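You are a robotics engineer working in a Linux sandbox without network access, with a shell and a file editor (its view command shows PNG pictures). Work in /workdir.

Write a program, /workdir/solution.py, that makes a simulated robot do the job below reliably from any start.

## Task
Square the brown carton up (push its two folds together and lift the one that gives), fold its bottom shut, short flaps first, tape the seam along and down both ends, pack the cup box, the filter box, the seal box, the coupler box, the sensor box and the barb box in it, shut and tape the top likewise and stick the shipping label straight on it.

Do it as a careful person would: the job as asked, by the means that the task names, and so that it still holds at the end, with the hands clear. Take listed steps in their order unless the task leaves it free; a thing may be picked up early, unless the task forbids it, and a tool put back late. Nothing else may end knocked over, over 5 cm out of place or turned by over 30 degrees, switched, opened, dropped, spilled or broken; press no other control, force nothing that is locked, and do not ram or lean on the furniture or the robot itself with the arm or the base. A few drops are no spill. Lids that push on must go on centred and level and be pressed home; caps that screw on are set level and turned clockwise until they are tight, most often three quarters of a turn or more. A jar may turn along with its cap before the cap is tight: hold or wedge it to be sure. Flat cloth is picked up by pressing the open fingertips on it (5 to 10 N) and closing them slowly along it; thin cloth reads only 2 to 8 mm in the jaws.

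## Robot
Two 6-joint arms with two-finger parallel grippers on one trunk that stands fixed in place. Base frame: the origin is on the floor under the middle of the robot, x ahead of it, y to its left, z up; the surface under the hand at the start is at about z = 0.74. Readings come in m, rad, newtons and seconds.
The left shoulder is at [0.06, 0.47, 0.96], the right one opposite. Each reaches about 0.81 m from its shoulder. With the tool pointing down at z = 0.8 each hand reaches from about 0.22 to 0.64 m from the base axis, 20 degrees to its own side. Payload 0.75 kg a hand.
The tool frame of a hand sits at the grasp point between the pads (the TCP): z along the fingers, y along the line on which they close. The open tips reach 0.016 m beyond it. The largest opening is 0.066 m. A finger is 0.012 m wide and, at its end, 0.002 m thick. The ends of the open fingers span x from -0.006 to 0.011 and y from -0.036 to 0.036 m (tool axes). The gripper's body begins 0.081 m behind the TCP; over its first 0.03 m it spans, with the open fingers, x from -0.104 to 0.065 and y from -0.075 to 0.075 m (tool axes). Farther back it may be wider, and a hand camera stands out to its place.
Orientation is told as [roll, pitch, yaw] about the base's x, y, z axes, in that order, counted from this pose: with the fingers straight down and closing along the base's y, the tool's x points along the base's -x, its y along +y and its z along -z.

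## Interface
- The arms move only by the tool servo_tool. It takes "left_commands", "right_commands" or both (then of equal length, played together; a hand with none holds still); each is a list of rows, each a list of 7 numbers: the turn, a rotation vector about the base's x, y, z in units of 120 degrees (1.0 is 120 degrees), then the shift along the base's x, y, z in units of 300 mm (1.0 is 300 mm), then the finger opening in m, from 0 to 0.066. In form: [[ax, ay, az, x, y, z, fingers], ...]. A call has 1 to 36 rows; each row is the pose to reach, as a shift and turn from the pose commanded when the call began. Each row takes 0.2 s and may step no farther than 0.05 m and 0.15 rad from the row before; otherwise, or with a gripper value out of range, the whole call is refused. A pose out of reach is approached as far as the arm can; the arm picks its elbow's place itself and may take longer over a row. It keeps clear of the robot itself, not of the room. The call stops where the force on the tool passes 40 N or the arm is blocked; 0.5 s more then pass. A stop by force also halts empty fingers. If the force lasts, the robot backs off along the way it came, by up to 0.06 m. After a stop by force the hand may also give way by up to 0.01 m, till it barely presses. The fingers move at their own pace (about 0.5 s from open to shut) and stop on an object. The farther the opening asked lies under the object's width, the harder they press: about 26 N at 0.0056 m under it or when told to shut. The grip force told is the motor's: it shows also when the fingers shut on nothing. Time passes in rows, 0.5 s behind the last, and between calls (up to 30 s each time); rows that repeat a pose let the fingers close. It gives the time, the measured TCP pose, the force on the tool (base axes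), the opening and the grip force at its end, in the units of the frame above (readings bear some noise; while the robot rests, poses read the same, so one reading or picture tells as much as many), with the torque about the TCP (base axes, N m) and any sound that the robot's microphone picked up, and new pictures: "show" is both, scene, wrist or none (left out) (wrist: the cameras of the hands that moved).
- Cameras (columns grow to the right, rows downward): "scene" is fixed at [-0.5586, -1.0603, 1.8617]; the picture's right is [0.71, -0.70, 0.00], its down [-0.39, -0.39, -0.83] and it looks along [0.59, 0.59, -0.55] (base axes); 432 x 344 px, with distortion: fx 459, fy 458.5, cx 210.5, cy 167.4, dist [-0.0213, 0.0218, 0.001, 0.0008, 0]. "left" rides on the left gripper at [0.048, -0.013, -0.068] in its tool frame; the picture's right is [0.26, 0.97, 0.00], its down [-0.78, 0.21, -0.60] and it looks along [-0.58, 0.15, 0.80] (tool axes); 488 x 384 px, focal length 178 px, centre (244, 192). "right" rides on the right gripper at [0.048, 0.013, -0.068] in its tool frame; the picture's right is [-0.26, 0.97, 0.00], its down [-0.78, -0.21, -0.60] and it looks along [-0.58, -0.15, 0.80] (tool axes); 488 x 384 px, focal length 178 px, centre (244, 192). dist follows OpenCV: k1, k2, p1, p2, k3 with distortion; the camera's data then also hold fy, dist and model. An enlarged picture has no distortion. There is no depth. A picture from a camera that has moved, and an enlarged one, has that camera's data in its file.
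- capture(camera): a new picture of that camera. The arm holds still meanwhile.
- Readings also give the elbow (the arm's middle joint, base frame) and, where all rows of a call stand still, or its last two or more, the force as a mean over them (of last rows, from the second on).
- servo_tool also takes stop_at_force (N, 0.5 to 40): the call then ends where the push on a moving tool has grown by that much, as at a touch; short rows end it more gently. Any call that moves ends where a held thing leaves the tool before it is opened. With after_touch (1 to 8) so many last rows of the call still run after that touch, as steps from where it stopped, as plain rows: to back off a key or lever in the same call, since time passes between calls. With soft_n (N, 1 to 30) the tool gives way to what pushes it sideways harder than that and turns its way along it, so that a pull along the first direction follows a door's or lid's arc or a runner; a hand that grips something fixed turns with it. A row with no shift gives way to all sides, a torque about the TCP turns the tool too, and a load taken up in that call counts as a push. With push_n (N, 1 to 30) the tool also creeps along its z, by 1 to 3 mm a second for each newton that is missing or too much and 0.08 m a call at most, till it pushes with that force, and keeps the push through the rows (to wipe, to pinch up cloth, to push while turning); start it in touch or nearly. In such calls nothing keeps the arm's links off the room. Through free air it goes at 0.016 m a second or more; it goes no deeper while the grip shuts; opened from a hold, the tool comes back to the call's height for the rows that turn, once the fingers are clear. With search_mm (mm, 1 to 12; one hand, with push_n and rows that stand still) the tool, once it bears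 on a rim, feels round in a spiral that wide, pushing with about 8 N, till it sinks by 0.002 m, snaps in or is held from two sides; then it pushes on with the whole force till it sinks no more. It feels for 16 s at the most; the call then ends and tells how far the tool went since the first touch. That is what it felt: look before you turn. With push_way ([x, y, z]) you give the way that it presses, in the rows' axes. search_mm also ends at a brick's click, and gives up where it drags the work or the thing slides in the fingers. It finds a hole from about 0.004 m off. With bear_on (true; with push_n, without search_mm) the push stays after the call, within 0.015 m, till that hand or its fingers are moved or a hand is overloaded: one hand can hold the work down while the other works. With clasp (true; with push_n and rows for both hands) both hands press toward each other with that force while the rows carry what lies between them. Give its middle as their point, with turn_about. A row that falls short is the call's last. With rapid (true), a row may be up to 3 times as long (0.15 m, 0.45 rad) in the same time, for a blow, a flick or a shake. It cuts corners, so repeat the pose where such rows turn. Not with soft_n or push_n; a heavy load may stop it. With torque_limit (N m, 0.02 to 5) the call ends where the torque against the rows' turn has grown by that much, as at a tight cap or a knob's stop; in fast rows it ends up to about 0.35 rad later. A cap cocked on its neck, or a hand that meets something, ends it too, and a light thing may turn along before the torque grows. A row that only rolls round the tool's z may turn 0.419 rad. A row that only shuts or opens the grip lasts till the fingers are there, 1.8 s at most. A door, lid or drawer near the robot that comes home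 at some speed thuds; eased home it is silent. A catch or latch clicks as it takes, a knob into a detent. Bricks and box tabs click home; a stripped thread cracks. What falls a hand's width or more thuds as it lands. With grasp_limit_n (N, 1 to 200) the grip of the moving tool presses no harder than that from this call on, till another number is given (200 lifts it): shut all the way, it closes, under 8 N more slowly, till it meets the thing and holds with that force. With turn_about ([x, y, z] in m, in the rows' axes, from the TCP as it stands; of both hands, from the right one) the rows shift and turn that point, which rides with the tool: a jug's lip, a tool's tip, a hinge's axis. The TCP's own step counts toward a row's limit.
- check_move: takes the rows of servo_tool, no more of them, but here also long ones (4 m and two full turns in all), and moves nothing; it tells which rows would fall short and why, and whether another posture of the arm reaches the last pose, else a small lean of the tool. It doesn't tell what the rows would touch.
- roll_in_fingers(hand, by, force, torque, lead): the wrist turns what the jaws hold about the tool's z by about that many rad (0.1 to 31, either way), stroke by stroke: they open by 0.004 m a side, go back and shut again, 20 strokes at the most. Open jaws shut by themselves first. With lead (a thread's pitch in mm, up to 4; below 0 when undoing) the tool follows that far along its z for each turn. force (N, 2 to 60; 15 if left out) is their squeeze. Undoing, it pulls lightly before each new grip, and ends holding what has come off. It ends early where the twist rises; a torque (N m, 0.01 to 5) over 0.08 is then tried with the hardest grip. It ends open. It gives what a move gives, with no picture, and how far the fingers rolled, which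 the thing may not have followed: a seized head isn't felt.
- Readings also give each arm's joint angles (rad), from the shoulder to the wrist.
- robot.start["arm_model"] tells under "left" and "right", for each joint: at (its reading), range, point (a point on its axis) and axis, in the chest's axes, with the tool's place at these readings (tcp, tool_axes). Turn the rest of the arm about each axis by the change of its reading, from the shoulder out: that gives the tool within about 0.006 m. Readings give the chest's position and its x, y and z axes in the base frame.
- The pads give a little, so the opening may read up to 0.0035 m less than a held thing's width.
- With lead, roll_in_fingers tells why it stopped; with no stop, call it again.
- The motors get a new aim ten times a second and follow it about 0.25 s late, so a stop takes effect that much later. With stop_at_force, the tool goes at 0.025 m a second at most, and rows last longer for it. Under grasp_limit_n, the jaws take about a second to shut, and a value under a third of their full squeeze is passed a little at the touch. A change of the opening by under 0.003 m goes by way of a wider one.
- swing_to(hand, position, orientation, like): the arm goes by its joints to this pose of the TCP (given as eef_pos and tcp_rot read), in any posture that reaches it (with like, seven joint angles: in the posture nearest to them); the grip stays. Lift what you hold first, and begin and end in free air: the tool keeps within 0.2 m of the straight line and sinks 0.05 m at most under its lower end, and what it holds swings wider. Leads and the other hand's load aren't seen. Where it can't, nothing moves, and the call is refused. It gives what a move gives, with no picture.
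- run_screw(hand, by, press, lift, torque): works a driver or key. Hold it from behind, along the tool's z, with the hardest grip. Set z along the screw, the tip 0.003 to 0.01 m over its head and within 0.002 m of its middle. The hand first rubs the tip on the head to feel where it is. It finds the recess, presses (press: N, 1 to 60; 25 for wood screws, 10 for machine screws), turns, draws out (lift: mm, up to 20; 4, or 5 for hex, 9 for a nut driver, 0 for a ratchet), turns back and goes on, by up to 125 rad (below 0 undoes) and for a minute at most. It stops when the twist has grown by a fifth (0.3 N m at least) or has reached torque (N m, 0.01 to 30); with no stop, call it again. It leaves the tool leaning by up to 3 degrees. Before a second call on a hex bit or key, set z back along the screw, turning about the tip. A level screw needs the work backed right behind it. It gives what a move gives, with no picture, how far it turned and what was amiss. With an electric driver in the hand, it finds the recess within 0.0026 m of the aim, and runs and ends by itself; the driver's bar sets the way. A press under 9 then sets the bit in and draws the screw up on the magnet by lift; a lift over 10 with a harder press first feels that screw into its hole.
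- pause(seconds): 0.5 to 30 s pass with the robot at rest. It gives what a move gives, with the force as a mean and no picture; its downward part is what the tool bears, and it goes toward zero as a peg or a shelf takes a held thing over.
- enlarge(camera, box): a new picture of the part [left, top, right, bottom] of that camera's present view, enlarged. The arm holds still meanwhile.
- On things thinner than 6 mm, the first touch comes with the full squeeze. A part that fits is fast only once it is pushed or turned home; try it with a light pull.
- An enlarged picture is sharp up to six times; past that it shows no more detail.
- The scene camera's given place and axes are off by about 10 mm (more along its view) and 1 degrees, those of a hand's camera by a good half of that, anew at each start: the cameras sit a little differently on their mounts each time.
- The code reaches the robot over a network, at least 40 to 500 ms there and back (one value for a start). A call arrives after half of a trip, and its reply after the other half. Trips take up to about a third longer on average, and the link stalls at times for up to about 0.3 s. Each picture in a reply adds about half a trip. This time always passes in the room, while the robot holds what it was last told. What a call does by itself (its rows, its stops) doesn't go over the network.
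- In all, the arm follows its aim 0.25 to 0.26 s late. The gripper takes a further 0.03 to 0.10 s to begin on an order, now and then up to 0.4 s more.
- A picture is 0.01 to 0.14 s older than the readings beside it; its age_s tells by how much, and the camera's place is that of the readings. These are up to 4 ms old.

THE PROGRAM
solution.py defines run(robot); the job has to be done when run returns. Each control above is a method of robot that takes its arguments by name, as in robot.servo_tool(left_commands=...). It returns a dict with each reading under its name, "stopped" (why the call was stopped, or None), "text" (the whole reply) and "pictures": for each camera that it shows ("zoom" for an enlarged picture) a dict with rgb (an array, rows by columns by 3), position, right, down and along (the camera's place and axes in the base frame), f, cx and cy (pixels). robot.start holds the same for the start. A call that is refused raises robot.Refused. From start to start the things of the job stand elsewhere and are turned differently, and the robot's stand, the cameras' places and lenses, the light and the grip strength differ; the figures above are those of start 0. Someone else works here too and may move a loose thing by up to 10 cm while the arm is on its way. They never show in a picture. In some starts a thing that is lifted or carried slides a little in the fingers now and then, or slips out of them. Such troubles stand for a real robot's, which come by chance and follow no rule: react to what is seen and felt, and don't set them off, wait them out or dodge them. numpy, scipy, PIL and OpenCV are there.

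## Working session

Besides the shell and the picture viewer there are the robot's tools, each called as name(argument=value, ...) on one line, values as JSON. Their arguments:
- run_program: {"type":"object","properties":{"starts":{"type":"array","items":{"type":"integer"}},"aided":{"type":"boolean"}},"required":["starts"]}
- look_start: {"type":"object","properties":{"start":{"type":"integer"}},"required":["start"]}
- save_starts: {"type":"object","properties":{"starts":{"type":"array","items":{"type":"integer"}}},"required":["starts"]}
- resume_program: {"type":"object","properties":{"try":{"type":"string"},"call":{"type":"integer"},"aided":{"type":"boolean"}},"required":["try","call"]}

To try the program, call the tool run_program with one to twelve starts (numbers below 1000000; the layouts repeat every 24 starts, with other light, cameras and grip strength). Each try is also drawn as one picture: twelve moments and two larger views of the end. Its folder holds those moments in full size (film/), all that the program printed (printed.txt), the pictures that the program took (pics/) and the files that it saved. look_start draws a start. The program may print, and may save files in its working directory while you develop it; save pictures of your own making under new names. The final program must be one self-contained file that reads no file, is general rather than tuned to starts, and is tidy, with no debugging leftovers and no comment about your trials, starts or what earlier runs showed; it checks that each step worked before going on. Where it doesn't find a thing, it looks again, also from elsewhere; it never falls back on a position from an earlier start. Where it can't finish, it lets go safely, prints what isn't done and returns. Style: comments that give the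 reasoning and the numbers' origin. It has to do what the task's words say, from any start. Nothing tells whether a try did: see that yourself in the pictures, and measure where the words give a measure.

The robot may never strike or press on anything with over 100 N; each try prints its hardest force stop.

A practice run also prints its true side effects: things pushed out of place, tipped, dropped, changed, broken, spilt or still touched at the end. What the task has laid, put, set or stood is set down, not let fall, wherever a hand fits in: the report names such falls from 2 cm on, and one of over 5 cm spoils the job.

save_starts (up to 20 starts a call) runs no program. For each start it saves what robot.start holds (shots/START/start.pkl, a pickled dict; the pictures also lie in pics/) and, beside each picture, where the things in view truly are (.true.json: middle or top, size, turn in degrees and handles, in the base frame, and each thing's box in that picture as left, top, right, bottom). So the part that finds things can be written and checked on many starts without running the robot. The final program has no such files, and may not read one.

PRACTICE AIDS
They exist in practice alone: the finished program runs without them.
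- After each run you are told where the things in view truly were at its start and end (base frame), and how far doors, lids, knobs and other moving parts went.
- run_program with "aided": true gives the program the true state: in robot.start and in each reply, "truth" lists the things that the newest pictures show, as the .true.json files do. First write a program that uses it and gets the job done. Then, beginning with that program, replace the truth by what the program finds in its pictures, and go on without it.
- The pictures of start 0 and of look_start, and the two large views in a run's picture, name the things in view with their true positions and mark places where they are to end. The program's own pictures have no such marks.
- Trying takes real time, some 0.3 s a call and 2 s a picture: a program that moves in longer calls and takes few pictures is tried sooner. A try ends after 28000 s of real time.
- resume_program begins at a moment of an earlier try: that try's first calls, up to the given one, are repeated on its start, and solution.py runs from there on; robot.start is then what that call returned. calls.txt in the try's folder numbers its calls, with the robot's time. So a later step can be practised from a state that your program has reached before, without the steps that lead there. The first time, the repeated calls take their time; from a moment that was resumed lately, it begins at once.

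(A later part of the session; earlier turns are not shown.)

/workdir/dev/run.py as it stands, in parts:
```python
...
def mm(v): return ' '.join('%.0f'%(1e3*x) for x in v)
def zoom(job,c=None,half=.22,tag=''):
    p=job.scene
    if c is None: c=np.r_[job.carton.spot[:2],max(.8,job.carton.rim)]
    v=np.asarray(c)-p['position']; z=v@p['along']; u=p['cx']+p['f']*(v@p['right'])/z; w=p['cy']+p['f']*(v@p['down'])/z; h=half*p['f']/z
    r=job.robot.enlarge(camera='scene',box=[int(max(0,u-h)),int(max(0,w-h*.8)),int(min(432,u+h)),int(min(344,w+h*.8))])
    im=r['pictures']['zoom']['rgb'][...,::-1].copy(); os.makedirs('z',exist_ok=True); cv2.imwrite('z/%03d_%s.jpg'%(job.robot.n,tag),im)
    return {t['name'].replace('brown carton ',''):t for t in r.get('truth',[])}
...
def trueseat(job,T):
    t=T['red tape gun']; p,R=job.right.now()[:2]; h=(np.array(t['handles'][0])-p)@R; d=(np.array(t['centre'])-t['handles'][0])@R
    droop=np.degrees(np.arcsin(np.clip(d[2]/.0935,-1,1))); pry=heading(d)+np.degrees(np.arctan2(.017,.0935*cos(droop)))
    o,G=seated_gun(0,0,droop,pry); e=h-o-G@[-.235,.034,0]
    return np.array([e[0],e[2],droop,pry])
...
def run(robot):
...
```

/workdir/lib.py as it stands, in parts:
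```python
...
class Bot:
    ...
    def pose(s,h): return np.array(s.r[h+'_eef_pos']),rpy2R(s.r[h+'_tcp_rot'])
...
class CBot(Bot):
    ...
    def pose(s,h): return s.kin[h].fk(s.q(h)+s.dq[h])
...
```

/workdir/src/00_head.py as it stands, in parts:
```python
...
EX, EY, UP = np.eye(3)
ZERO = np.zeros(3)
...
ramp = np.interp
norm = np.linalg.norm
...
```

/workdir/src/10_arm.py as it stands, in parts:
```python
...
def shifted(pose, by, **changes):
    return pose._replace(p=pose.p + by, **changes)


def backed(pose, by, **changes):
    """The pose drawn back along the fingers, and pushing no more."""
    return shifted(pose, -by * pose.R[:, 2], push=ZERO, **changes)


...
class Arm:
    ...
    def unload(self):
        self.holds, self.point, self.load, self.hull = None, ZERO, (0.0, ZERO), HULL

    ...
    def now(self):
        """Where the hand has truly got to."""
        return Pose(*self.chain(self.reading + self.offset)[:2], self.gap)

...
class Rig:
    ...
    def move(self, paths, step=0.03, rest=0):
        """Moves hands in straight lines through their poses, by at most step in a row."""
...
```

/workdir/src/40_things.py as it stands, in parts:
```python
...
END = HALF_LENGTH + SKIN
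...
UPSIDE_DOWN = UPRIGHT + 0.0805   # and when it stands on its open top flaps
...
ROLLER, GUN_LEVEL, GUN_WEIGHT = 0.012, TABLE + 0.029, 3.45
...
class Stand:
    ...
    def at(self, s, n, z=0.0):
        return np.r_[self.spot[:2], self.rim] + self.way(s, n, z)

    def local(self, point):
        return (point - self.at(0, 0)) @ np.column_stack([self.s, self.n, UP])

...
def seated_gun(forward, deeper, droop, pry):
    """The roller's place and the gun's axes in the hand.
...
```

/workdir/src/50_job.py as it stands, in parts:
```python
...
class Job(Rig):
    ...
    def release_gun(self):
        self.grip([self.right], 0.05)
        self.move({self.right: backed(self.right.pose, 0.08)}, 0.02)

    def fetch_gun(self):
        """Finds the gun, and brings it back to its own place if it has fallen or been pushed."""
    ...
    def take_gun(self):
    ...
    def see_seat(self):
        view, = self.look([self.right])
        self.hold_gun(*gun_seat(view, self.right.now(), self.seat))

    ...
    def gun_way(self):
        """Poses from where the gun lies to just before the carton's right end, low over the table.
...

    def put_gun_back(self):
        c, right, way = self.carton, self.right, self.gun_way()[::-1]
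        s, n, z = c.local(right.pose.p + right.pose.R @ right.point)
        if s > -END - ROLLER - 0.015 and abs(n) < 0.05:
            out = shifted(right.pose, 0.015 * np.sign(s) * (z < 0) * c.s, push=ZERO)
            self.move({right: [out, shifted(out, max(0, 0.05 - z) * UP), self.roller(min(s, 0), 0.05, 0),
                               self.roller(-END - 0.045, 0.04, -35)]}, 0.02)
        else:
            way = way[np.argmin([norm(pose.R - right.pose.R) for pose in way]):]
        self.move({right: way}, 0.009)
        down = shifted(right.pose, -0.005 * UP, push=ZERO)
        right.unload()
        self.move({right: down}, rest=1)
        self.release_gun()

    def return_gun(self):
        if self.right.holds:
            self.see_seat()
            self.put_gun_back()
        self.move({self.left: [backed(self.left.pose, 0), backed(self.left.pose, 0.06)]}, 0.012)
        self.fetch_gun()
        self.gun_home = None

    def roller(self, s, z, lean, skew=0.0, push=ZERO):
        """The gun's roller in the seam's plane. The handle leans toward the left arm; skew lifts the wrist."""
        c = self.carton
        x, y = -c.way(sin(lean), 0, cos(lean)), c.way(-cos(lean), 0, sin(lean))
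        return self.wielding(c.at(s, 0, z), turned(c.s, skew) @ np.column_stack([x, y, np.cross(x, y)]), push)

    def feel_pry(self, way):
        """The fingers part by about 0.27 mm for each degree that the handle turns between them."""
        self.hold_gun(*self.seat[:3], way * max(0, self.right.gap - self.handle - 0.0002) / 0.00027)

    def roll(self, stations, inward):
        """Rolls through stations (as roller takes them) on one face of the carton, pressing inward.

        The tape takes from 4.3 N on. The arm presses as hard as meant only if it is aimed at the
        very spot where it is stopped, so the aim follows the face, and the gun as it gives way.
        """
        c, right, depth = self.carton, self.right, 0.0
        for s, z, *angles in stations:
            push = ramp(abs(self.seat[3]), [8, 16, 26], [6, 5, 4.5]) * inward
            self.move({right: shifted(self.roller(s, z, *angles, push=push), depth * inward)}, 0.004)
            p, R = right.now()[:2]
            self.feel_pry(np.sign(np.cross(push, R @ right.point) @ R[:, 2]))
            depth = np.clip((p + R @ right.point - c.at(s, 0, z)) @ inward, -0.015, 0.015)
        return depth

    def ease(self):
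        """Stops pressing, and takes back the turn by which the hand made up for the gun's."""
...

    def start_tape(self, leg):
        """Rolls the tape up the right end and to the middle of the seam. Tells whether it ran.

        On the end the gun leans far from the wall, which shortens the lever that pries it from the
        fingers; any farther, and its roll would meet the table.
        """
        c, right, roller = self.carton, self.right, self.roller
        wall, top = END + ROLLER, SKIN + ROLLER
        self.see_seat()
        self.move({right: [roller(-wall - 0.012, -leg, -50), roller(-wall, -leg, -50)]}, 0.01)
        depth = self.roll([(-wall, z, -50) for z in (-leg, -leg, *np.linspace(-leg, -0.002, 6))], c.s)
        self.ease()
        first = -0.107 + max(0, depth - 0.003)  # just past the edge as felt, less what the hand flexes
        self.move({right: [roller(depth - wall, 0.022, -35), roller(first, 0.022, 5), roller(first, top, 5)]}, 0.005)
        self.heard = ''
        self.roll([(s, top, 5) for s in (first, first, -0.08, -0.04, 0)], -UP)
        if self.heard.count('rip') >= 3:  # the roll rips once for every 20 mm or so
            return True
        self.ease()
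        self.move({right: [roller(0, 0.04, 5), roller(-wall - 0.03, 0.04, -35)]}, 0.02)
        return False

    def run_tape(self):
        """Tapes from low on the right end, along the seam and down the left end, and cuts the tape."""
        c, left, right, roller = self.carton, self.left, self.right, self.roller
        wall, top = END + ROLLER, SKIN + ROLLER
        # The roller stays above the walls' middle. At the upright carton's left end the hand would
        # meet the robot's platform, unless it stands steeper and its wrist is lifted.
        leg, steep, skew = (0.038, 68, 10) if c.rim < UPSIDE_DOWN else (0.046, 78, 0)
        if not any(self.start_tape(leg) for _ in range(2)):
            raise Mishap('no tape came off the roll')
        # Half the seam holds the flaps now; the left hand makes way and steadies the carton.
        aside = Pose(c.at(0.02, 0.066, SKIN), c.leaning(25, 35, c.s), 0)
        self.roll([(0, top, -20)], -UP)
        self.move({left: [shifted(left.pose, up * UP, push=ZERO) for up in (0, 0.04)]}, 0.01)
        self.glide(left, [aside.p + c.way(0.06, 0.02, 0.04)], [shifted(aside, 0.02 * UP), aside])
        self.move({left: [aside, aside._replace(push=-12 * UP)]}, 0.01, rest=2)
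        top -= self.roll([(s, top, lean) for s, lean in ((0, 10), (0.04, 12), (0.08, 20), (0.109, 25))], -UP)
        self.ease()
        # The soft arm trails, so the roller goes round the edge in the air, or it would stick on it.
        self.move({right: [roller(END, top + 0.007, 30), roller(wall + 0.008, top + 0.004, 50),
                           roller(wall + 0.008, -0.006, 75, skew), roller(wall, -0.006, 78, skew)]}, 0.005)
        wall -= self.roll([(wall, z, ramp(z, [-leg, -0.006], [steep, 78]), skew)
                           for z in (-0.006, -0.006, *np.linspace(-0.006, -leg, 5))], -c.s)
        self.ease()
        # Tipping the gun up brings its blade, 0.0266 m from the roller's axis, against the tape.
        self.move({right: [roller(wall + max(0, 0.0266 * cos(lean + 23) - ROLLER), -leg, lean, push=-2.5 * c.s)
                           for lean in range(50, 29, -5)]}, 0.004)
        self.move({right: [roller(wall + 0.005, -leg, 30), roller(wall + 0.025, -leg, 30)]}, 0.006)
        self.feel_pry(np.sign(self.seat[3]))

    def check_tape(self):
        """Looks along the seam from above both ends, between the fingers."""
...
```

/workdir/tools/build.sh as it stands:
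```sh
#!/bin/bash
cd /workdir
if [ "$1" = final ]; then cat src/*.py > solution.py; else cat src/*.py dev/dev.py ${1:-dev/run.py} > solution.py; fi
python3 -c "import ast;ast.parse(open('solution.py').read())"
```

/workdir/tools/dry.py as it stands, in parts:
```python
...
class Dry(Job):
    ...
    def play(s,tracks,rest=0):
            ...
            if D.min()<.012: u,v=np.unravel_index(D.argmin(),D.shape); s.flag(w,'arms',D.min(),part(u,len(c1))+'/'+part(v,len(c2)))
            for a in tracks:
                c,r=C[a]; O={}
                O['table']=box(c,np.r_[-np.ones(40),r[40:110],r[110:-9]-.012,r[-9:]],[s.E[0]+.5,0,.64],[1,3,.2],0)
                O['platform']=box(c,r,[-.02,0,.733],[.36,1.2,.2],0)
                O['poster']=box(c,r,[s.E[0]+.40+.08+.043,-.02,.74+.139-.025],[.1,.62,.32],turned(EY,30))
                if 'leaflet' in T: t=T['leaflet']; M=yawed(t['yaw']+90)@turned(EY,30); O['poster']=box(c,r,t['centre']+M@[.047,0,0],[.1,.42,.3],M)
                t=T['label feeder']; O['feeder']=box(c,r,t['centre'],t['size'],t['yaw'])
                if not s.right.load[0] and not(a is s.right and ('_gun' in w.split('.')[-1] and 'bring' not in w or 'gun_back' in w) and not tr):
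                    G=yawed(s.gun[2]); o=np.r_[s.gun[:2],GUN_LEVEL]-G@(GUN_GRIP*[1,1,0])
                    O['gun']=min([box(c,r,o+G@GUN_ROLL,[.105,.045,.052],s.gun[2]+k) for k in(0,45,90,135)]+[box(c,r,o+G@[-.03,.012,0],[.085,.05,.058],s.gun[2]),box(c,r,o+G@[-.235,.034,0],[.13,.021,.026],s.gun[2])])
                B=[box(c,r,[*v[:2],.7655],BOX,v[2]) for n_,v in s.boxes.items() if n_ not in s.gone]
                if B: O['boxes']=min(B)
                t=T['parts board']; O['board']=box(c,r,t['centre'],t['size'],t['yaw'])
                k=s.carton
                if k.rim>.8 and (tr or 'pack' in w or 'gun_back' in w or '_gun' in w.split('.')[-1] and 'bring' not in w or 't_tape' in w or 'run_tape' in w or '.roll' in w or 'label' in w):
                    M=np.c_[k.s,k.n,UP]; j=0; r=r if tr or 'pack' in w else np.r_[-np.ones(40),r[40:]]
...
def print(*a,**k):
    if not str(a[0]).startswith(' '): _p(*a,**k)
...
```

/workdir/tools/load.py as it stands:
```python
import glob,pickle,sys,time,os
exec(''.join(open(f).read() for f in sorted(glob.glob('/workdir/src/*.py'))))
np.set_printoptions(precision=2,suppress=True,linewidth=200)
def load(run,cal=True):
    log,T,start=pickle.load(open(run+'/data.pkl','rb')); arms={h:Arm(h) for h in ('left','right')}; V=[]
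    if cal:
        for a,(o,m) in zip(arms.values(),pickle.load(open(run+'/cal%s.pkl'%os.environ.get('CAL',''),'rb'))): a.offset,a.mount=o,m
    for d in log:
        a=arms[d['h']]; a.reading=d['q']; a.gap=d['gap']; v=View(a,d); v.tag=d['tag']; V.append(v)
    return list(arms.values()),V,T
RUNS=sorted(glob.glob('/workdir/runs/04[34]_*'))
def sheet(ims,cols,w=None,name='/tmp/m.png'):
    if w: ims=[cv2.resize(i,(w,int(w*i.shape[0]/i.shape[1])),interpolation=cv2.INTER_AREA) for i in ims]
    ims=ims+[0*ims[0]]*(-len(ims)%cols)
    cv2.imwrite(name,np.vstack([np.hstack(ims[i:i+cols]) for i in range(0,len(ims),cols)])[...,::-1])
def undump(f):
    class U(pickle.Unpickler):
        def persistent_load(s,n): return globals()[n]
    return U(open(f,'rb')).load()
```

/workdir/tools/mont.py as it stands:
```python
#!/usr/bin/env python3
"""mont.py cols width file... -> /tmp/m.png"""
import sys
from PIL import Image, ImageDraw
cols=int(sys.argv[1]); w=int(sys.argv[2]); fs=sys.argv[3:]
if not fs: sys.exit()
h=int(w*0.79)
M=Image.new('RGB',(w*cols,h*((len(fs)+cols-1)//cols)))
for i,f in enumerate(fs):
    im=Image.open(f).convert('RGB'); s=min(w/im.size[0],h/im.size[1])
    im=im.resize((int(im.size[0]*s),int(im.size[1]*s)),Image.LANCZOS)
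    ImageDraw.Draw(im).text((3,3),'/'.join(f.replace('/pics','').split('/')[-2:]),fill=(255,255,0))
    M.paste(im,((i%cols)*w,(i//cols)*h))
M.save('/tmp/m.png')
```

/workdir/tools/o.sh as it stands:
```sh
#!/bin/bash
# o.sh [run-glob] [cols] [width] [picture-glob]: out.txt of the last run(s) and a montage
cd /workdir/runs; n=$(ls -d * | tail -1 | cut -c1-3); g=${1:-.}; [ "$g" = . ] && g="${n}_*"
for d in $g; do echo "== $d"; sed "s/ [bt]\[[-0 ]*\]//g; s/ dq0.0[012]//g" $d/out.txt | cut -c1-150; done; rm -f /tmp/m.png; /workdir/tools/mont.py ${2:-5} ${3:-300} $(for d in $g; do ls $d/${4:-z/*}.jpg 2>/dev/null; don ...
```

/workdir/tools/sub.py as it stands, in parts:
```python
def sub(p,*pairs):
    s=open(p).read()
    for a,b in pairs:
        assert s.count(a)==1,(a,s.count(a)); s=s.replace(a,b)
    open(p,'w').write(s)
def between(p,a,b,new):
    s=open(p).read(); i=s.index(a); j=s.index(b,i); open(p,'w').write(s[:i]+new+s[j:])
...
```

```bash
cd /workdir; cat > dev/cfg.py <<'E'
plan='''
job.take_gun()
job.move({job.left: job.left.pose}, rest=2)
job.run_tape()
job.return_gun()
job.check_tape()
'''
fine=('take_gun','run_tape','put_gun_back','shut_on_gun'); chunk=14
E
tools/build.sh
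```

```text
(no output)
```

resume_program(try="073_start19", call=405, aided=true)

```text
start 19: the program ran to its end; ended at 1151 s after 124 calls; force stops 0; side effects: none; picture: runs/074_start19/film.png
truly, at the start (base frame, m): brown carton middle [0.509, 0.18, 0.742], turned -90.0 degrees; cup box middle [0.673, 0.538, 0.765], turned -171.0 degrees; brown carton inside top [0.467, 0.18, 0.823], turned -90.0 degrees; filter box middle [0.577, 0.527, 0.765], turned -178.0 degrees; seal box middle [0.681, 0.458, 0.765], turned -176.0 degrees; coupler box middle [0.586, 0.448, 0.765], turned -169.0 degrees; sensor box middle [0.69, 0.379, 0.765], turned -170.0 degrees; barb box middle [0.595, 0.368, 0.765], turned -177.0 degrees; shipping label middle [0.47, -0.457, 0.815], turned -72.0 degrees; brown carton back bottom flap middle [0.421, 0.02, 0.751], turned to 0.0 degrees (shut 90.0, open 0.0); brown carton back wall middle [0.51, 0.02, 0.751], turned to 178.0 degrees (shut 90.0, open 0.0); brown carton front bottom flap middle [0.421, 0.18, 0.742], turned to 0.0 degrees (shut 90.0, open 0.0); brown carton left bottom flap middle [0.424, 0.21, 0.748], turned to 0.0 degrees (shut 90.0, open 0.0); parts board middle [0.633, 0.461, 0.744], turned -174.0 degrees; brown carton back top flap middle [0.599, 0.02, 0.751], turned to 0.0 degrees (shut 90.0, open 0.0); brown carton left wall middle [0.509, 0.21, 0.748], turned to 2.0 degrees (shut 90.0, open 0.0)
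truly, at the end (base frame, m): brown carton middle [0.457, 0.047, 0.79], turned -38.0 degrees; shipping label middle [0.47, -0.457, 0.815], turned -72.0 degrees; brown carton left top flap middle [0.352, 0.027, 0.834], turned to 89.9 degrees (shut 90.0, open 0.0); brown carton right top flap middle [0.463, -0.063, 0.834], turned to 89.9 degrees (shut 90.0, open 0.0); brown carton left wall middle [0.32, 0.051, 0.79], turned to 88.7 degrees (shut 90.0, open 0.0); brown carton right wall middle [0.496, -0.087, 0.79], turned to 88.7 degrees (shut 90.0, open 0.0); brown carton back top flap middle [0.384, -0.052, 0.838], turned to 89.8 degrees (shut 90.0, open 0.0); red tape gun middle [0.523, -0.278, 0.769], turned 8.0 degrees; brown carton front top flap middle [0.432, 0.015, 0.838], turned to 90.2 degrees (shut 90.0, open 0.0); brown carton back wall middle [0.359, -0.083, 0.79], turned to 91.3 degrees (shut 90.0, open 0.0); label feeder middle [0.494, -0.449, 0.777], turned -72.0 degrees; leaflet middle [0.836, 0.002, 0.873], turned -85.0 degrees
truly, parts that move: brown carton back bottom flap turns from 90 (shut) to 0 (open) degrees: 0 at the start, -2.1 to 90.3 on the way, 90 at the end; brown carton back wall turns from 90 (shut) to 0 (open) degrees: 178 at the start, 45 to 178 on the way, 91.3 at the end; brown carton front bottom flap turns from 90 (shut) to 0 (open) degrees: 0 at the start, -0.2 to 90.3 on the way, 90 at the end; brown carton left bottom flap turns from 90 (shut) to 0 (open) degrees: 0 at the start, -1.3 to 95.4 on the way, 89.7 at the end; brown carton back top flap turns from 90 (shut) to 0 (open) degrees: 0 at the start, -85.4 to 90.3 on the way, 89.8 at the end; brown carton left wall turns from 90 (shut) to 0 (open) degrees: 2 at the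 start, 2 to 135 on the way, 88.7 at the end; brown carton left top flap turns from 90 (shut) to 0 (open) degrees: 0 at the start, -57.7 to 96 on the way, 89.9 at the end; brown carton front top flap turns from 90 (shut) to 0 (open) degrees: 0 at the start, -86.2 to 90.3 on the way, 90.2 at the end
```

```bash
cd /workdir; tools/o.sh . 7 220
```

```text
== 074_start19
resumed 405 dt -0.6 dq 0.002
    [409] take_gun:536 r 0 2 0 dq0.03 g50 C 456 48 790 y-38 t90 b[shut] t[shut] sq
    [412] take_gun:536 r 3 -1 4 g50
    [414] shut_on_gun:500 r 0 -2 1 g50
    [416] shut_on_gun:501 r 0 0 1 g24
    [418] take_gun:540 r 1 -0 1 g23 GUN -10 11 d6 p-0
    [420] take_gun:540 r -0 -1 -0 g22 GUN -7 8 d7 p0
    [422] take_gun:540 r 1 -1 1 g22 GUN -5 3 d3 p1
    [424] take_gun:540 r -1 1 0 g22 GUN -4 2 d3 p-0
[425] 963s take_gun GUN -4 2 d3 p-0
   seat -1 3 d1.2 p0.0 true -4 2 d3.0 p-0.3 q0.84
 rsnapr snapr r <-1 p-20> r r rr r <-7 p0> r <-4 p3>    [447] run_tape:666 l -1 -0 -0 dq0.03 g66 GUN 4 3 d2 p4
    [449] run_tape:667 l -1 -0 2 g0 GUN 5 3 d2 p4
    [451] run_tape:668 l 1 0 2 g0 GUN 4 3 d2 p4
 r r rr <-4 p-0>    [458] run_tape:672 r -0 0 3 g22 C 457 48 790 y-38 t90 GUN 5 6 d1 p-1
    [460] run_tape:672 r 1 0 1 g22 GUN 2 6 d1 p-1
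    [462] run_tape:672 r -0 0 0 g22 GUN 3 7 d1 p-0
    [464] run_tape:672 r -4 4 3 g22 GUN 4 7 d1 p-0
 r r r r r <-5 p18>    [474] run_tape:678 r 1 -1 -4 g26 GUN 1 8 d3 p17
 snap    [476] run_tape:678 r -2 -0 -2 g27 C 457 47 790 y-38 t90 GUN 1 8 d3 p17
    [478] run_tape:678 r -2 1 0 g27 GUN 2 7 d3 p17
    [480] run_tape:680 r -1 1 0 g27 GUN 2 7 d3 p16
[481] 1063s run_tape GUN 2 7 d3 p16
   seat 2 -4 d-3.5 p17.0 true 2 7 d2.5 p15.7 q0.86
    [484] put_gun_back:582 r 2 0 -3 g25 GUN 2 5 d3 p11
    [486] put_gun_back:582 r 2 -2 1 g22 GUN 2 1 d1 p-0
    [488] put_gun_back:582 r 1 -2 2 g22 GUN 1 1 d1 p0
    [490] put_gun_back:586 r -0 -0 1 g22 GUN -1 0 d1 p-1
    [492] put_gun_back:586 r -0 1 -1 g22 GUN -4 1 d0 p-1
    [494] put_gun_back:586 r -2 -3 -2 g22 GUN 1 4 d1 p-0
    [496] put_gun_back:586 r 4 -2 4 g22 GUN 2 16 d9 p-0
    [498] put_gun_back:586 r 2 5 4 g22 GUN 0 6 d0 p0
    [500] put_gun_back:589 r 1 2 4 g22
    [512] shut_on_gun:500 r 2 -1 1 g50
    [514] shut_on_gun:501 r 2 -2 0 g22
[522] 1138s return_gun
 tint17  tint17 [529] 1151s check_tape
real 384s
```

View /tmp/m.png

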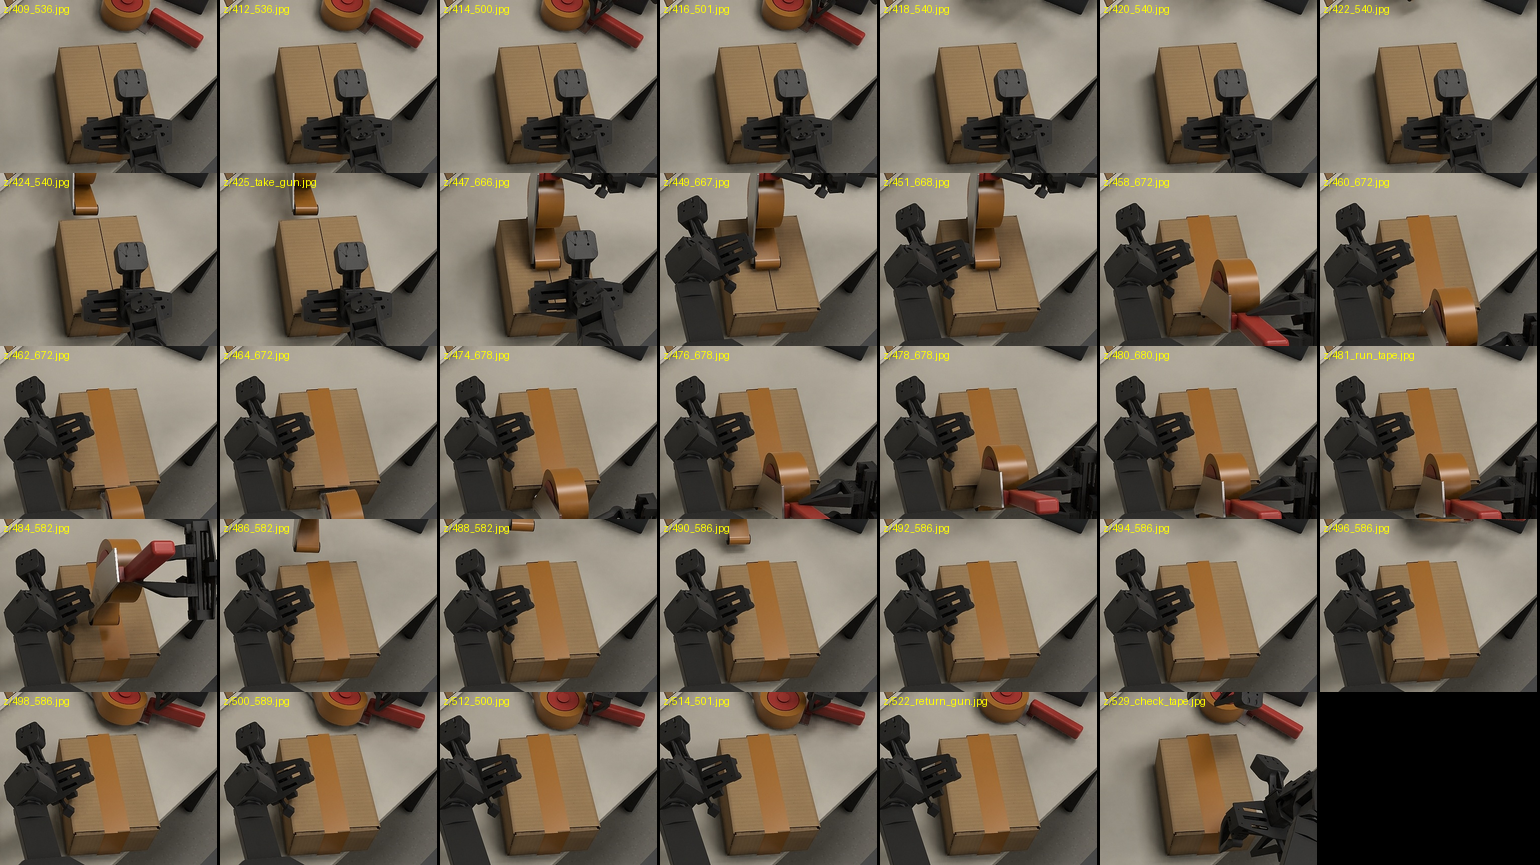

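```bash
cd /workdir; cat > /tmp/e.py <<'E'
exec(open('tools/sub.py').read())
between(J,"    def put_gun_back(self):","    def roller(self",'''    def withdraw_gun(self):
        """Takes the gun from wherever it is on the seam to the carton's right side."""
        c, right = self.carton, self.right
        s, n, z = c.local(right.pose.p + right.pose.R @ right.point)
        if s > -END - ROLLER - 0.015 and abs(n) < 0.05:
            out = shifted(right.pose, 0.015 * np.sign(s) * (z < 0) * c.s, push=ZERO)
            self.move({right: [out, shifted(out, max(0, 0.05 - z) * UP), self.roller(min(s, 0), 0.05, 0)]}, 0.02)
            self.feel_pry(np.sign(self.seat[3]))
            self.move({right: [self.roller(-END - 0.045, 0.04, -35), self.gun_way()[-1]]}, 0.02)

    def lay_gun_down(self):
        right, way = self.right, self.gun_way()[::-1]
        self.move({right: way[np.argmin([norm(pose.R - right.pose.R) for pose in way]):]}, 0.009)
        down = shifted(right.pose, -0.005 * UP, push=ZERO)
        right.unload()
        self.move({right: down}, rest=1)
        self.release_gun()

    def return_gun(self):
        if self.right.holds:
            self.withdraw_gun()
            self.see_seat()
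            self.lay_gun_down()
        self.move({self.left: [backed(self.left.pose, 0), backed(self.left.pose, 0.06)]}, 0.012)
        self.fetch_gun()
        self.gun_home = None

''')
sub(J,("""            self.put_gun_back()
""","""            self.withdraw_gun()
            self.lay_gun_down()
"""))
E
python3 /tmp/e.py; cat tools/sub.py; cat >> dev/run.py <<'E'
def rol(job):
    T=zoom(job); p,R=job.right.now()[:2]
    if 'handles' not in T.get('red tape gun',{}): return ' -'
    t=trueseat(job,T); return ' roller %s pry %.0f/%.0f F%.1f'%(mm(job.carton.local(p+R@seated_gun(*t)[0])),t[3],job.seat[3],norm(job.right.posture.push))
E
sed -i "s/'gun_back' in w/'gun_down' in w/g" tools/dry.py
cat > dev/cfg.py <<'E'
plan='''
job.start_tape(.038)
'''
fine=('start_tape','roll'); chunk=5; probe='rol(job)'
E
tools/build.sh; grep -n "def roller" -B3 -A3 src/50_job.py
```

```text
def sub(p,*pairs):
    s=open(p).read()
    for a,b in pairs:
        assert s.count(a)==1,(a,s.count(a)); s=s.replace(a,b)
    open(p,'w').write(s)
def between(p,a,b,new):
    s=open(p).read(); i=s.index(a); j=s.index(b,i); open(p,'w').write(s[:i]+new+s[j:])
J='/workdir/src/50_job.py'; A='/workdir/src/10_arm.py'; V='/workdir/src/30_vision.py'; TH='/workdir/src/40_things.py'
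601-        self.fetch_gun()
602-        self.gun_home = None
603-
604:    def roller(self, s, z, lean, skew=0.0, push=ZERO):
605-        """The gun's roller in the seam's plane. The handle leans toward the left arm; skew lifts the wrist."""
606-        c = self.carton
607-        x, y = -c.way(sin(lean), 0, cos(lean)), c.way(-cos(lean), 0, sin(lean))
```

resume_program(try="074_start19", call=425, aided=true)

```text
start 19: the program ran to its end; ended at 1008 s after 56 calls; force stops 0; side effects: carton back top is still touched; carton front top is still touched; tape gun is still touched; picture: runs/075_start19/film.png
truly, at the start (base frame, m): brown carton middle [0.509, 0.18, 0.742], turned -90.0 degrees; cup box middle [0.673, 0.538, 0.765], turned -171.0 degrees; brown carton inside top [0.467, 0.18, 0.823], turned -90.0 degrees; filter box middle [0.577, 0.527, 0.765], turned -178.0 degrees; seal box middle [0.681, 0.458, 0.765], turned -176.0 degrees; coupler box middle [0.586, 0.448, 0.765], turned -169.0 degrees; sensor box middle [0.69, 0.379, 0.765], turned -170.0 degrees; barb box middle [0.595, 0.368, 0.765], turned -177.0 degrees; shipping label middle [0.47, -0.457, 0.815], turned -72.0 degrees; brown carton back bottom flap middle [0.421, 0.02, 0.751], turned to 0.0 degrees (shut 90.0, open 0.0); brown carton back wall middle [0.51, 0.02, 0.751], turned to 178.0 degrees (shut 90.0, open 0.0); brown carton front bottom flap middle [0.421, 0.18, 0.742], turned to 0.0 degrees (shut 90.0, open 0.0); brown carton left bottom flap middle [0.424, 0.21, 0.748], turned to 0.0 degrees (shut 90.0, open 0.0); parts board middle [0.633, 0.461, 0.744], turned -174.0 degrees; brown carton back top flap middle [0.599, 0.02, 0.751], turned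 to 0.0 degrees (shut 90.0, open 0.0); brown carton left wall middle [0.509, 0.21, 0.748], turned to 2.0 degrees (shut 90.0, open 0.0)
truly, at the end (base frame, m): brown carton middle [0.456, 0.048, 0.79], turned -38.0 degrees; shipping label middle [0.47, -0.457, 0.815], turned -72.0 degrees; brown carton left top flap middle [0.352, 0.027, 0.834], turned to 90.0 degrees (shut 90.0, open 0.0); brown carton left wall middle [0.319, 0.051, 0.79], turned to 88.6 degrees (shut 90.0, open 0.0); red tape gun middle [0.447, -0.04, 0.997], turned -38.0 degrees; brown carton front top flap middle [0.431, 0.016, 0.838], turned to 90.3 degrees (shut 90.0, open 0.0); brown carton back top flap middle [0.383, -0.051, 0.838], turned to 90.3 degrees (shut 90.0, open 0.0); brown carton back wall middle [0.358, -0.083, 0.79], turned to 91.4 degrees (shut 90.0, open 0.0); brown carton right top flap middle [0.463, -0.062, 0.834], turned to 90.0 degrees (shut 90.0, open 0.0); brown carton right wall middle [0.495, -0.087, 0.79], turned to 88.6 degrees (shut 90.0, open 0.0)
truly, parts that move: brown carton back bottom flap turns from 90 (shut) to 0 (open) degrees: 0 at the start, 0 to 0 on the way, 0 at the end; brown carton back wall turns from 90 (shut) to 0 (open) degrees: 178 at the start, 91.4 to 178 on the way, 91.4 at the end; brown carton front bottom flap turns from 90 (shut) to 0 (open) degrees: 0 at the start, 0 to 0 on the way, 0 at the end; brown carton left bottom flap turns from 90 (shut) to 0 (open) degrees: 0 at the start, 0 to 89.7 on the way, 89.7 at the end; brown carton back top flap turns from 90 (shut) to 0 (open) degrees: 0 at the start, 0 to 90.3 on the way, 90.3 at the end; brown carton left wall turns from 90 (shut) to 0 (open) degrees: 2 at the start,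 2 to 88.6 on the way, 88.6 at the end; brown carton left top flap turns from 90 (shut) to 0 (open) degrees: 90 at the start, 90 to 90 on the way, 90 at the end; brown carton front top flap turns from 90 (shut) to 0 (open) degrees: 90.3 at the start, 90.3 to 90.3 on the way, 90.3 at the end
```

```bash
cd /workdir; tools/o.sh . 7 220
```

```text
== 075_start19
resumed 425 dt -0.2 dq 0.002
   seat -1 3 d1.5 p0.0 true -4 2 d3.4 p-0.4 q0.84
    [428] start_tape:645 roller -127 1 -40 pry -1/0 F0.0
 rsnapr    [430] roll:623 roller -126 3 -51 pry -5/0 F6.0
    [432] roll:623 roller -125 2 -59 pry -9/-1 F6.0
 r    [434] roll:623 roller -125 3 -59 pry -14/-6 F6.0
 r    [436] roll:623 roller -125 -1 -58 pry -18/-10 F5.8
 snapr    [438] roll:623 roller -125 -0 -38 pry -20/-17 F4.9
    [440] roll:623 roller -125 2 -24 pry -20/-20 F4.8
 r    [442] roll:623 roller -124 0 -14 pry -20/-20 F4.8
    [444] roll:623 roller -125 1 -8 pry -20/-20 F4.8
 <-2 p-20>    [447] start_tape:649 roller -138 0 -16 pry -10/-9 F0.0
    [449] start_tape:649 roller -132 -0 4 pry -9/-9 F0.0
    [451] start_tape:649 roller -123 -1 17 pry -8/-9 F0.0
    [453] start_tape:649 roller -107 -0 18 pry -5/-9 F0.0
    [455] start_tape:649 roller -95 -0 19 pry -2/-9 F0.0
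    [457] start_tape:649 roller -92 1 15 pry -2/-9 F0.0
    [459] start_tape:649 roller -87 -1 16 pry -1/-9 F0.0
    [461] start_tape:649 roller -86 -1 15 pry -2/-9 F0.0
    [463] start_tape:649 roller -85 1 15 pry -2/-9 F0.0
 r    [465] roll:623 roller -83 1 15 pry -1/-9 F5.9
 r    [467] roll:623 roller -97 0 15 pry 2/0 F6.0
 r    [469] roll:623 roller -85 0 15 pry 2/1 F6.0
    [471] roll:623 roller -74 0 15 pry -1/0 F6.0
 r    [473] roll:623 roller -53 -1 15 pry -0/0 F6.0
    [475] roll:623 roller -48 1 15 pry -1/0 F6.0
 r    [477] roll:623 roller -29 0 15 pry -0/0 F6.0
 r    [479] roll:623 roller -10 1 15 pry -0/0 F6.0
    [481] roll:623 roller -7 1 15 pry -0/0 F6.0
 <-7 p0>real 90s
```

```bash
cd /workdir; cat > /tmp/e.py <<'E'
exec(open('tools/sub.py').read())
sub(J,("""        for s, z, *angles in stations:
            push = ramp(abs(self.seat[3]), [8, 16, 26], [6, 5, 4.5]) * inward
""","""        for k, (s, z, *angles) in enumerate(stations[:1] * 3 + stations):
            push = min(4 + k, ramp(abs(self.seat[3]), [8, 16, 26], [6, 5, 4.5])) * inward
"""),
("    def start_tape(self, leg):","    def start_tape(self, leg, lean):"),
("""        self.move({right: [roller(-wall - 0.012, -leg, -50), roller(-wall, -leg, -50)]}, 0.01)
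        depth = self.roll([(-wall, z, -50) for z in (-leg, -leg, *np.linspace(-leg, -0.002, 6))], c.s)
""","""        self.move({right: [roller(-wall - 0.012, -leg, lean), roller(-wall, -leg, lean)]}, 0.01)
        depth = self.roll([(-wall, z, lean) for z in np.linspace(-leg, -0.002, 6)], c.s)
"""),
("""        self.move({right: [roller(depth - wall, 0.022, -35), roller(first, 0.022, 5), roller(first, top, 5)]}, 0.005)
        self.heard = ''
        self.roll([(s, top, 5) for s in (first, first, -0.08, -0.04, 0)], -UP)
""","""        self.move({right: [roller(depth - wall, 0.022, -35), roller(depth - wall, 0.022, 5)]}, 0.005)
        self.feel_pry(np.sign(self.seat[3]))
        self.move({right: [roller(first, 0.022, 5), roller(first, top, 5)]}, 0.005)
        self.heard = ''
        self.roll([(s, top, 5) for s in (first, -0.08, -0.04, 0)], -UP)
"""),
("""        leg, steep, skew = (0.038, 68, 10) if c.rim < UPSIDE_DOWN else (0.046, 78, 0)
        if not any(self.start_tape(leg) for _ in range(2)):
""","""        leg, flat, steep, skew = (0.038, -57, 68, 10) if c.rim < UPSIDE_DOWN else (0.042, -63, 78, 0)
        if not any(self.start_tape(leg, flat) for _ in range(2)):
"""),
("""                           for z in (-0.006, -0.006, *np.linspace(-0.006, -leg, 5))], -c.s)""",
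"""                           for z in np.linspace(-0.006, -leg, 5)], -c.s)"""),
("""        self.roll([(0, top, -20)], -UP)
""","""        self.move({right: roller(0, top, -20)}, 0.006)
"""))
E
python3 /tmp/e.py; tools/build.sh; python3 tools/dry.py tape roll gun ease
```

```text
square_up.crack_open:241  r gun 5 fing @8 x1
square_up.crack_open:243  r gun 5 fing @8 x1
square_up.crack_open:244  r gun -0 fing @8 x1
turn_over.carry:314  r gun 6 mount @8 x3
turn_over.carry:315  r gun 6 mount @8 x3
shut_on_gun:500  r feeder 2 fing @10 x3
release_gun:506  r feeder 2 fing @10 x3
take_gun:536T  r SWING -29  @15 x24
bring_to_gun.see_carton:85T  l SWING -22  @8 x3 | r SWING -14  @8 x3
see_gun:92T  r SWING -30  @10 x24
^shut_on_gun:500  r feeder 2 fing @10 x3
^release_gun:506  r feeder 2 fing @10 x3
^take_gun:536T  r SWING -29  @15 x24
^start_tape:645  r poster 7 gun @10 x2
^see_gun:92T  r SWING -30  @10 x24
24 layouts, time 1087.0
```

```bash
cd /workdir; ls start0/pics; python3 -c "
import json;d=json.load(open('shots/0/pics/000_scene.true.json'))
for t in d: print(t if 'leaf' in t['name'] else t['name'])" | head -30; ls pics exp | head -40
```

```text
000_left.json
000_left.png
000_right.json
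000_right.png
000_scene.json
000_scene.png
exp:
__pycache__
common.py

pics:Traceback (most recent call last):
  File "<string>", line 3, in <module>
    for t in d: print(t if 'leaf' in t['name'] else t['name'])
                                     ~^^^^^^^^
TypeError: string indices must be integers, not 'str'
```

```bash
cd /workdir; cat > /tmp/e.py <<'E'
exec(open('tools/sub.py').read())
sub(J,("(0.038, -57, 68, 10)","(0.038, -55, 68, 10)"),("roller(0, top, -20)}","roller(0, top, -20, push=-3 * UP)}"))
E
python3 /tmp/e.py; cat > dev/cfg.py <<'E'
plan='''
job.run_tape()
job.return_gun()
'''
fine=('roll',); chunk=99; probe='rol(job)'; loud=1
E
tools/build.sh
```

```text
(no output)
```

resume_program(try="074_start19", call=425, aided=true)

```text
start 19: the program ran to its end; ended at 1033 s after 55 calls; force stops 0; side effects: carton front top is still touched; tape gun is still touched; tape gun does not stay where it was left; picture: runs/076_start19/film.png
truly, at the start (base frame, m): brown carton middle [0.509, 0.18, 0.742], turned -90.0 degrees; cup box middle [0.673, 0.538, 0.765], turned -171.0 degrees; brown carton inside top [0.467, 0.18, 0.823], turned -90.0 degrees; filter box middle [0.577, 0.527, 0.765], turned -178.0 degrees; seal box middle [0.681, 0.458, 0.765], turned -176.0 degrees; coupler box middle [0.586, 0.448, 0.765], turned -169.0 degrees; sensor box middle [0.69, 0.379, 0.765], turned -170.0 degrees; barb box middle [0.595, 0.368, 0.765], turned -177.0 degrees; shipping label middle [0.47, -0.457, 0.815], turned -72.0 degrees; brown carton back bottom flap middle [0.421, 0.02, 0.751], turned to 0.0 degrees (shut 90.0, open 0.0); brown carton back wall middle [0.51, 0.02, 0.751], turned to 178.0 degrees (shut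 90.0, open 0.0); brown carton front bottom flap middle [0.421, 0.18, 0.742], turned to 0.0 degrees (shut 90.0, open 0.0); brown carton left bottom flap middle [0.424, 0.21, 0.748], turned to 0.0 degrees (shut 90.0, open 0.0); parts board middle [0.633, 0.461, 0.744], turned -174.0 degrees; brown carton back top flap middle [0.599, 0.02, 0.751], turned to 0.0 degrees (shut 90.0, open 0.0); brown carton left wall middle [0.509, 0.21, 0.748], turned to 2.0 degrees (shut 90.0, open 0.0)
truly, at the end (base frame, m): brown carton middle [0.417, 0.092, 0.79], turned -49.0 degrees; filter box middle [0.37, -0.024, 0.765], turned 133.0 degrees; coupler box middle [0.328, 0.022, 0.763], turned 132.0 degrees; shipping label middle [0.47, -0.457, 0.815], turned -72.0 degrees; brown carton front top flap middle [0.387, 0.066, 0.838], turned to 90.0 degrees (shut 90.0, open 0.0); brown carton right top flap middle [0.403, -0.017, 0.834], turned to 89.7 degrees (shut 90.0, open 0.0); red tape gun middle [0.46, -0.064, 0.942], turned -69.0 degrees; brown carton back top flap middle [0.327, 0.009, 0.838], turned to 89.7 degrees (shut 90.0, open 0.0); brown carton right wall middle [0.43, -0.047, 0.79], turned to 88.7 degrees (shut 90.0, open 0.0); brown carton left top flap middle [0.311, 0.091, 0.834], turned to 89.7 degrees (shut 90.0, open 0.0); brown carton back wall middle [0.296, -0.018, 0.79], turned to 91.3 degrees (shut 90.0, open 0.0); brown carton left wall middle [0.283, 0.121, 0.79], turned to 88.7 degrees (shut 90.0, open 0.0); leaflet middle [0.836, 0.002, 0.873], turned -85.0 degrees
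truly, parts that move: brown carton back bottom flap turns from 90 (shut) to 0 (open) degrees: 0 at the start, 0 to 0 on the way, 0 at the end; brown carton back wall turns from 90 (shut) to 0 (open) degrees: 178 at the start, 91.3 to 178 on the way, 91.3 at the end; brown carton front bottom flap turns from 90 (shut) to 0 (open) degrees: 0 at the start, 0 to 0 on the way, 0 at the end; brown carton left bottom flap turns from 90 (shut) to 0 (open) degrees: 0 at the start, 0 to 89.7 on the way, 89.7 at the end; brown carton back top flap turns from 90 (shut) to 0 (open) degrees: 0 at the start, 0 to 90.3 on the way, 89.7 at the end; brown carton left wall turns from 90 (shut) to 0 (open) degrees: 2 at the start, 2 to 88.7 on the way, 88.7 at the end; brown carton left top flap turns from 90 (shut) to 0 (open) degrees: 90 at the start, 89.7 to 90 on the way, 89.7 at the end; brown carton front top flap turns from 90 (shut) to 0 (open) degrees: 90.3 at the start, 89.9 to 90.3 on the way, 90 at the end
```

```bash
cd /workdir; tools/o.sh . 7 220 | sed 's/    \[[0-9]*\] roll:[0-9]* roller//' | tr '\n' '|'
```

```text
== 076_start19|resumed 425 dt -0.2 dq 0.002|   seat -2 3 d1.2 p0.0 true -4 2 d3.4 p-0.4 q0.78| r -126 4 -41 pry -2/0 F4.0| -126 4 -42 pry -2/-0 F5.0| snapr -126 5 -58 pry -7/-0 F6.0| -125 3 -57 pry -10/-3 F6.0| -125 3 -58 pry -14/-6 F6.0| -125 2 -54 pry -19/-11 F5.6| snapr -125 3 -24 pry -20/-19 F4.8| r -124 4 -15 pry -20/-20 F4.8| -125 4 -9 pry -20/-20 F4.8| <-2 p-20> r -121 1 8 pry -2/-0 F4.0| -121 1 8 pry -2/0 F5.0| -126 -6 -7 pry -3/0 F6.0| -125 -6 -20 pry -2/0 F6.0| -124 -10 -30 pry -7/0 F6.0| r -124 -7 -26 pry -12/5 F6.0| r -125 -12 -14 pry -18/10 F5.8| <15 p18>    [464] run_tape:671 r 6 -7 -8 dq0.03 g27| -67 -9 -6 pry -1/18 F4.0| -69 -5 -13 pry -14/0 F5.0|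 r -67 -4 -23 pry -23/-11 F5.6| -66 -7 -26 pry -32/-23 F4.6| -57 -14 -27 pry -46/-44 F4.5|  [478] rip; stops so far: 1; stopped in row 4 (right hand): the arm was blocked; the commanded pose is now the measured one| -43 -19 -34 pry -42/-93 F0.0|!! run_tape: stopped in row 4 (right hand): the arm was blocked; the commanded pose is now the measured one|MISHAP stopped in row 4 (right hand): the arm was blocked; the commanded pose is now the measured one|real 110s|
```

```bash
cd /workdir; cat > /tmp/e.py <<'E'
exec(open('tools/sub.py').read())
sub(J,("""            push = min(4 + k, ramp(abs(self.seat[3]), [8, 16, 26], [6, 5, 4.5])) * inward
""","""            push = min(4 + k, most, ramp(abs(self.seat[3]), [6, 14, 26], [6, 5, 4.5])) * inward
"""),
("""        for k, (s, z, *angles) in enumerate(stations[:1] * 3 + stations):
""","""        most = ramp(right.squeeze, [22, 27], [5, 6])  # more would pry the gun out of a weak grip
        for k, (s, z, *angles) in enumerate(stations[:1] * 2 + stations):
"""),
("""            depth = np.clip((p + R @ right.point - c.at(s, 0, z)) @ inward, -0.015, 0.015)
""","""            depth = np.clip((p + R @ right.point - c.at(s, 0, z)) @ inward, -0.015, 0.015)
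            if depth > 0.014:  # the roller has run off the face
                break
"""),
("def start_tape(self, leg, lean):","def start_tape(self, leg, lean, first):"),
("""        first = -0.107 + max(0, depth - 0.003)  # just past the edge as felt, less what the hand flexes
        self.move({right: [roller(depth - wall, 0.022, -35), roller(depth - wall, 0.022, 5)]}, 0.005)
""","""        first += max(0, depth - 0.003)  # by the end as felt, less what the hand flexes
        self.move({right: [roller(depth - wall, 0.026, -35), roller(depth - wall, 0.026, 5)]}, 0.005)
"""),
("roller(first, 0.022, 5)","roller(first, 0.026, 5)"),
("""        self.move({right: [roller(0, 0.04, 5), roller(-wall - 0.03, 0.04, -35)]}, 0.02)
""","""        self.withdraw_gun()
"""),
("self.start_tape(leg, flat) for _ in range(2)","self.start_tape(leg, flat, first) for first in (-0.097, -0.087)"))
E
python3 /tmp/e.py; python3 - <<'E'
import re
p='/workdir/dev/run.py'; s=open(p).read()
s=s.replace("' roller %s pry %.0f/%.0f F%.1f'%(mm(job.carton.local(p+R@seated_gun(*t)[0])),","' roller %s (%s) pry %.0f/%.0f F%.1f'%(mm(job.carton.local(p+R@seated_gun(*t)[0])),mm(job.carton.local(p+R@job.right.point)[::2]),")
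open(p,'w').write(s)
E
tools/build.sh
```

```text
(no output)
```

resume_program(try="074_start19", call=425, aided=true)

```text
start 19: the program ran to its end; ended at 1101 s after 85 calls; force stops 0; side effects: none; picture: runs/077_start19/film.png
truly, at the start (base frame, m): brown carton middle [0.509, 0.18, 0.742], turned -90.0 degrees; cup box middle [0.673, 0.538, 0.765], turned -171.0 degrees; brown carton inside top [0.467, 0.18, 0.823], turned -90.0 degrees; filter box middle [0.577, 0.527, 0.765], turned -178.0 degrees; seal box middle [0.681, 0.458, 0.765], turned -176.0 degrees; coupler box middle [0.586, 0.448, 0.765], turned -169.0 degrees; sensor box middle [0.69, 0.379, 0.765], turned -170.0 degrees; barb box middle [0.595, 0.368, 0.765], turned -177.0 degrees; shipping label middle [0.47, -0.457, 0.815], turned -72.0 degrees; brown carton back bottom flap middle [0.421, 0.02, 0.751], turned to 0.0 degrees (shut 90.0, open 0.0); brown carton back wall middle [0.51, 0.02, 0.751], turned to 178.0 degrees (shut 90.0, open 0.0); brown carton front bottom flap middle [0.421, 0.18, 0.742], turned to 0.0 degrees (shut 90.0, open 0.0); brown carton left bottom flap middle [0.424, 0.21, 0.748], turned to 0.0 degrees (shut 90.0, open 0.0); parts board middle [0.633, 0.461, 0.744], turned -174.0 degrees; brown carton back top flap middle [0.599, 0.02, 0.751], turned to 0.0 degrees (shut 90.0, open 0.0); brown carton left wall middle [0.509, 0.21, 0.748], turned to 2.0 degrees (shut 90.0, open 0.0)
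truly, at the end (base frame, m): brown carton middle [0.457, 0.048, 0.79], turned -38.0 degrees; shipping label middle [0.47, -0.457, 0.815], turned -72.0 degrees; brown carton front top flap middle [0.431, 0.016, 0.838], turned to 90.2 degrees (shut 90.0, open 0.0); brown carton left top flap middle [0.352, 0.027, 0.834], turned to 89.9 degrees (shut 90.0, open 0.0); brown carton left wall middle [0.319, 0.051, 0.79], turned to 88.6 degrees (shut 90.0, open 0.0); brown carton back top flap middle [0.384, -0.051, 0.838], turned to 89.8 degrees (shut 90.0, open 0.0); brown carton right top flap middle [0.463, -0.062, 0.834], turned to 89.9 degrees (shut 90.0, open 0.0); brown carton right wall middle [0.495, -0.087, 0.79], turned to 88.6 degrees (shut 90.0, open 0.0); brown carton back wall middle [0.358, -0.083, 0.79], turned to 91.4 degrees (shut 90.0, open 0.0); red tape gun middle [0.53, -0.279, 0.769], turned 14.0 degrees; label feeder middle [0.494, -0.449, 0.777], turned -72.0 degrees; leaflet middle [0.836, 0.002, 0.873], turned -85.0 degrees; parts board middle [0.633, 0.461, 0.744], turned -174.0 degrees
truly, parts that move: brown carton back bottom flap turns from 90 (shut) to 0 (open) degrees: 0 at the start, 0 to 0 on the way, 0 at the end; brown carton back wall turns from 90 (shut) to 0 (open) degrees: 178 at the start, 91.4 to 178 on the way, 91.4 at the end; brown carton front bottom flap turns from 90 (shut) to 0 (open) degrees: 0 at the start, 0 to 0 on the way, 0 at the end; brown carton left bottom flap turns from 90 (shut) to 0 (open) degrees: 0 at the start, 0 to 89.7 on the way, 89.7 at the end; brown carton back top flap turns from 90 (shut) to 0 (open) degrees: 0 at the start, 0 to 90.3 on the way, 89.8 at the end; brown carton left wall turns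 from 90 (shut) to 0 (open) degrees: 2 at the start, 2 to 88.6 on the way, 88.6 at the end; brown carton left top flap turns from 90 (shut) to 0 (open) degrees: 90 at the start, 89.9 to 90 on the way, 89.9 at the end; brown carton front top flap turns from 90 (shut) to 0 (open) degrees: 90.3 at the start, 90.2 to 90.3 on the way, 90.2 at the end
```

```bash
cd /workdir; tools/o.sh . 7 220 | sed 's/    \[[0-9]*\] roll:[0-9]* roller//' | tr '\n' '|'
```

```text
== 077_start19|resumed 425 dt -0.2 dq 0.002|   seat -1 2 d1.2 p0.0 true -3 2 d3.4 p-0.0 q0.78| -125 5 -40 (-122 -37) pry -1/0 F4.0| r -125 7 -41 (-122 -36) pry -2/-0 F5.0| -126 7 -42 (-122 -36) pry -2/-0 F5.0| -125 4 -41 (-120 -32) pry -3/-0 F5.0| -126 6 -40 (-118 -27) pry -6/-1 F5.0| r -125 5 -36 (-117 -19) pry -10/-4 F5.0| -126 4 -34 (-117 -15) pry -13/-6 F5.0| -125 4 -24 (-119 -6) pry -16/-11 F5.0| <0 p-15> r -104 8 16 (-99 21) pry -1/-0 F4.0| -100 4 16 (-97 20) pry -1/0 F5.0| -100 3 16 (-97 21) pry -1/0 F5.0| r -89 5 16 (-85 21) pry -1/0 F5.0| r -47 3 16 (-45 20) pry -1/0 F5.0| rr -9 5 16 (-7 21) pry -1/0 F5.0| <-7 p0> r 8 1 16 (2 20) pry 2/0 F4.0| 3 1 16 (2 20) pry 2/1 F5.0| 4 1 16 (3 20) pry 2/1 F5.0| rr 29 -1 15 (36 21) pry -0/1 F5.0| rr 71 -1 16 (75 20) pry -1/-0 F5.0| rr 99 -0 16 (106 20) pry -1/-0 F5.0| <-6 p-0> r 127 3 -20 (128 -3) pry 5/0 F4.0| 127 6 -22 (126 -6) pry 8/3 F5.0| 128 5 -22 (125 -6) pry 12/7 F5.0| 128 8 -21 (130 -15) pry 13/12 F5.0| 127 7 -27 (130 -22) pry 13/13 F5.0| 128 5 -34 (130 -28) pry 14/13 F5.0| r 127 8 -41 (130 -37) pry 13/13 F5.0| <-4 p13> snap[496] 1061s run_tape C 457 48 790 y-38 t90 t[shut] sq GUN 4 7 d2 p13|   seat 4 -6 d-2.5 p4.4 true 5 2 d2.9 p-0.3 q0.74|   see tape gun: 503 -301 [16.] q0.85 err 10 4 2°|[510] 1101s return_gun|real 195s|
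```

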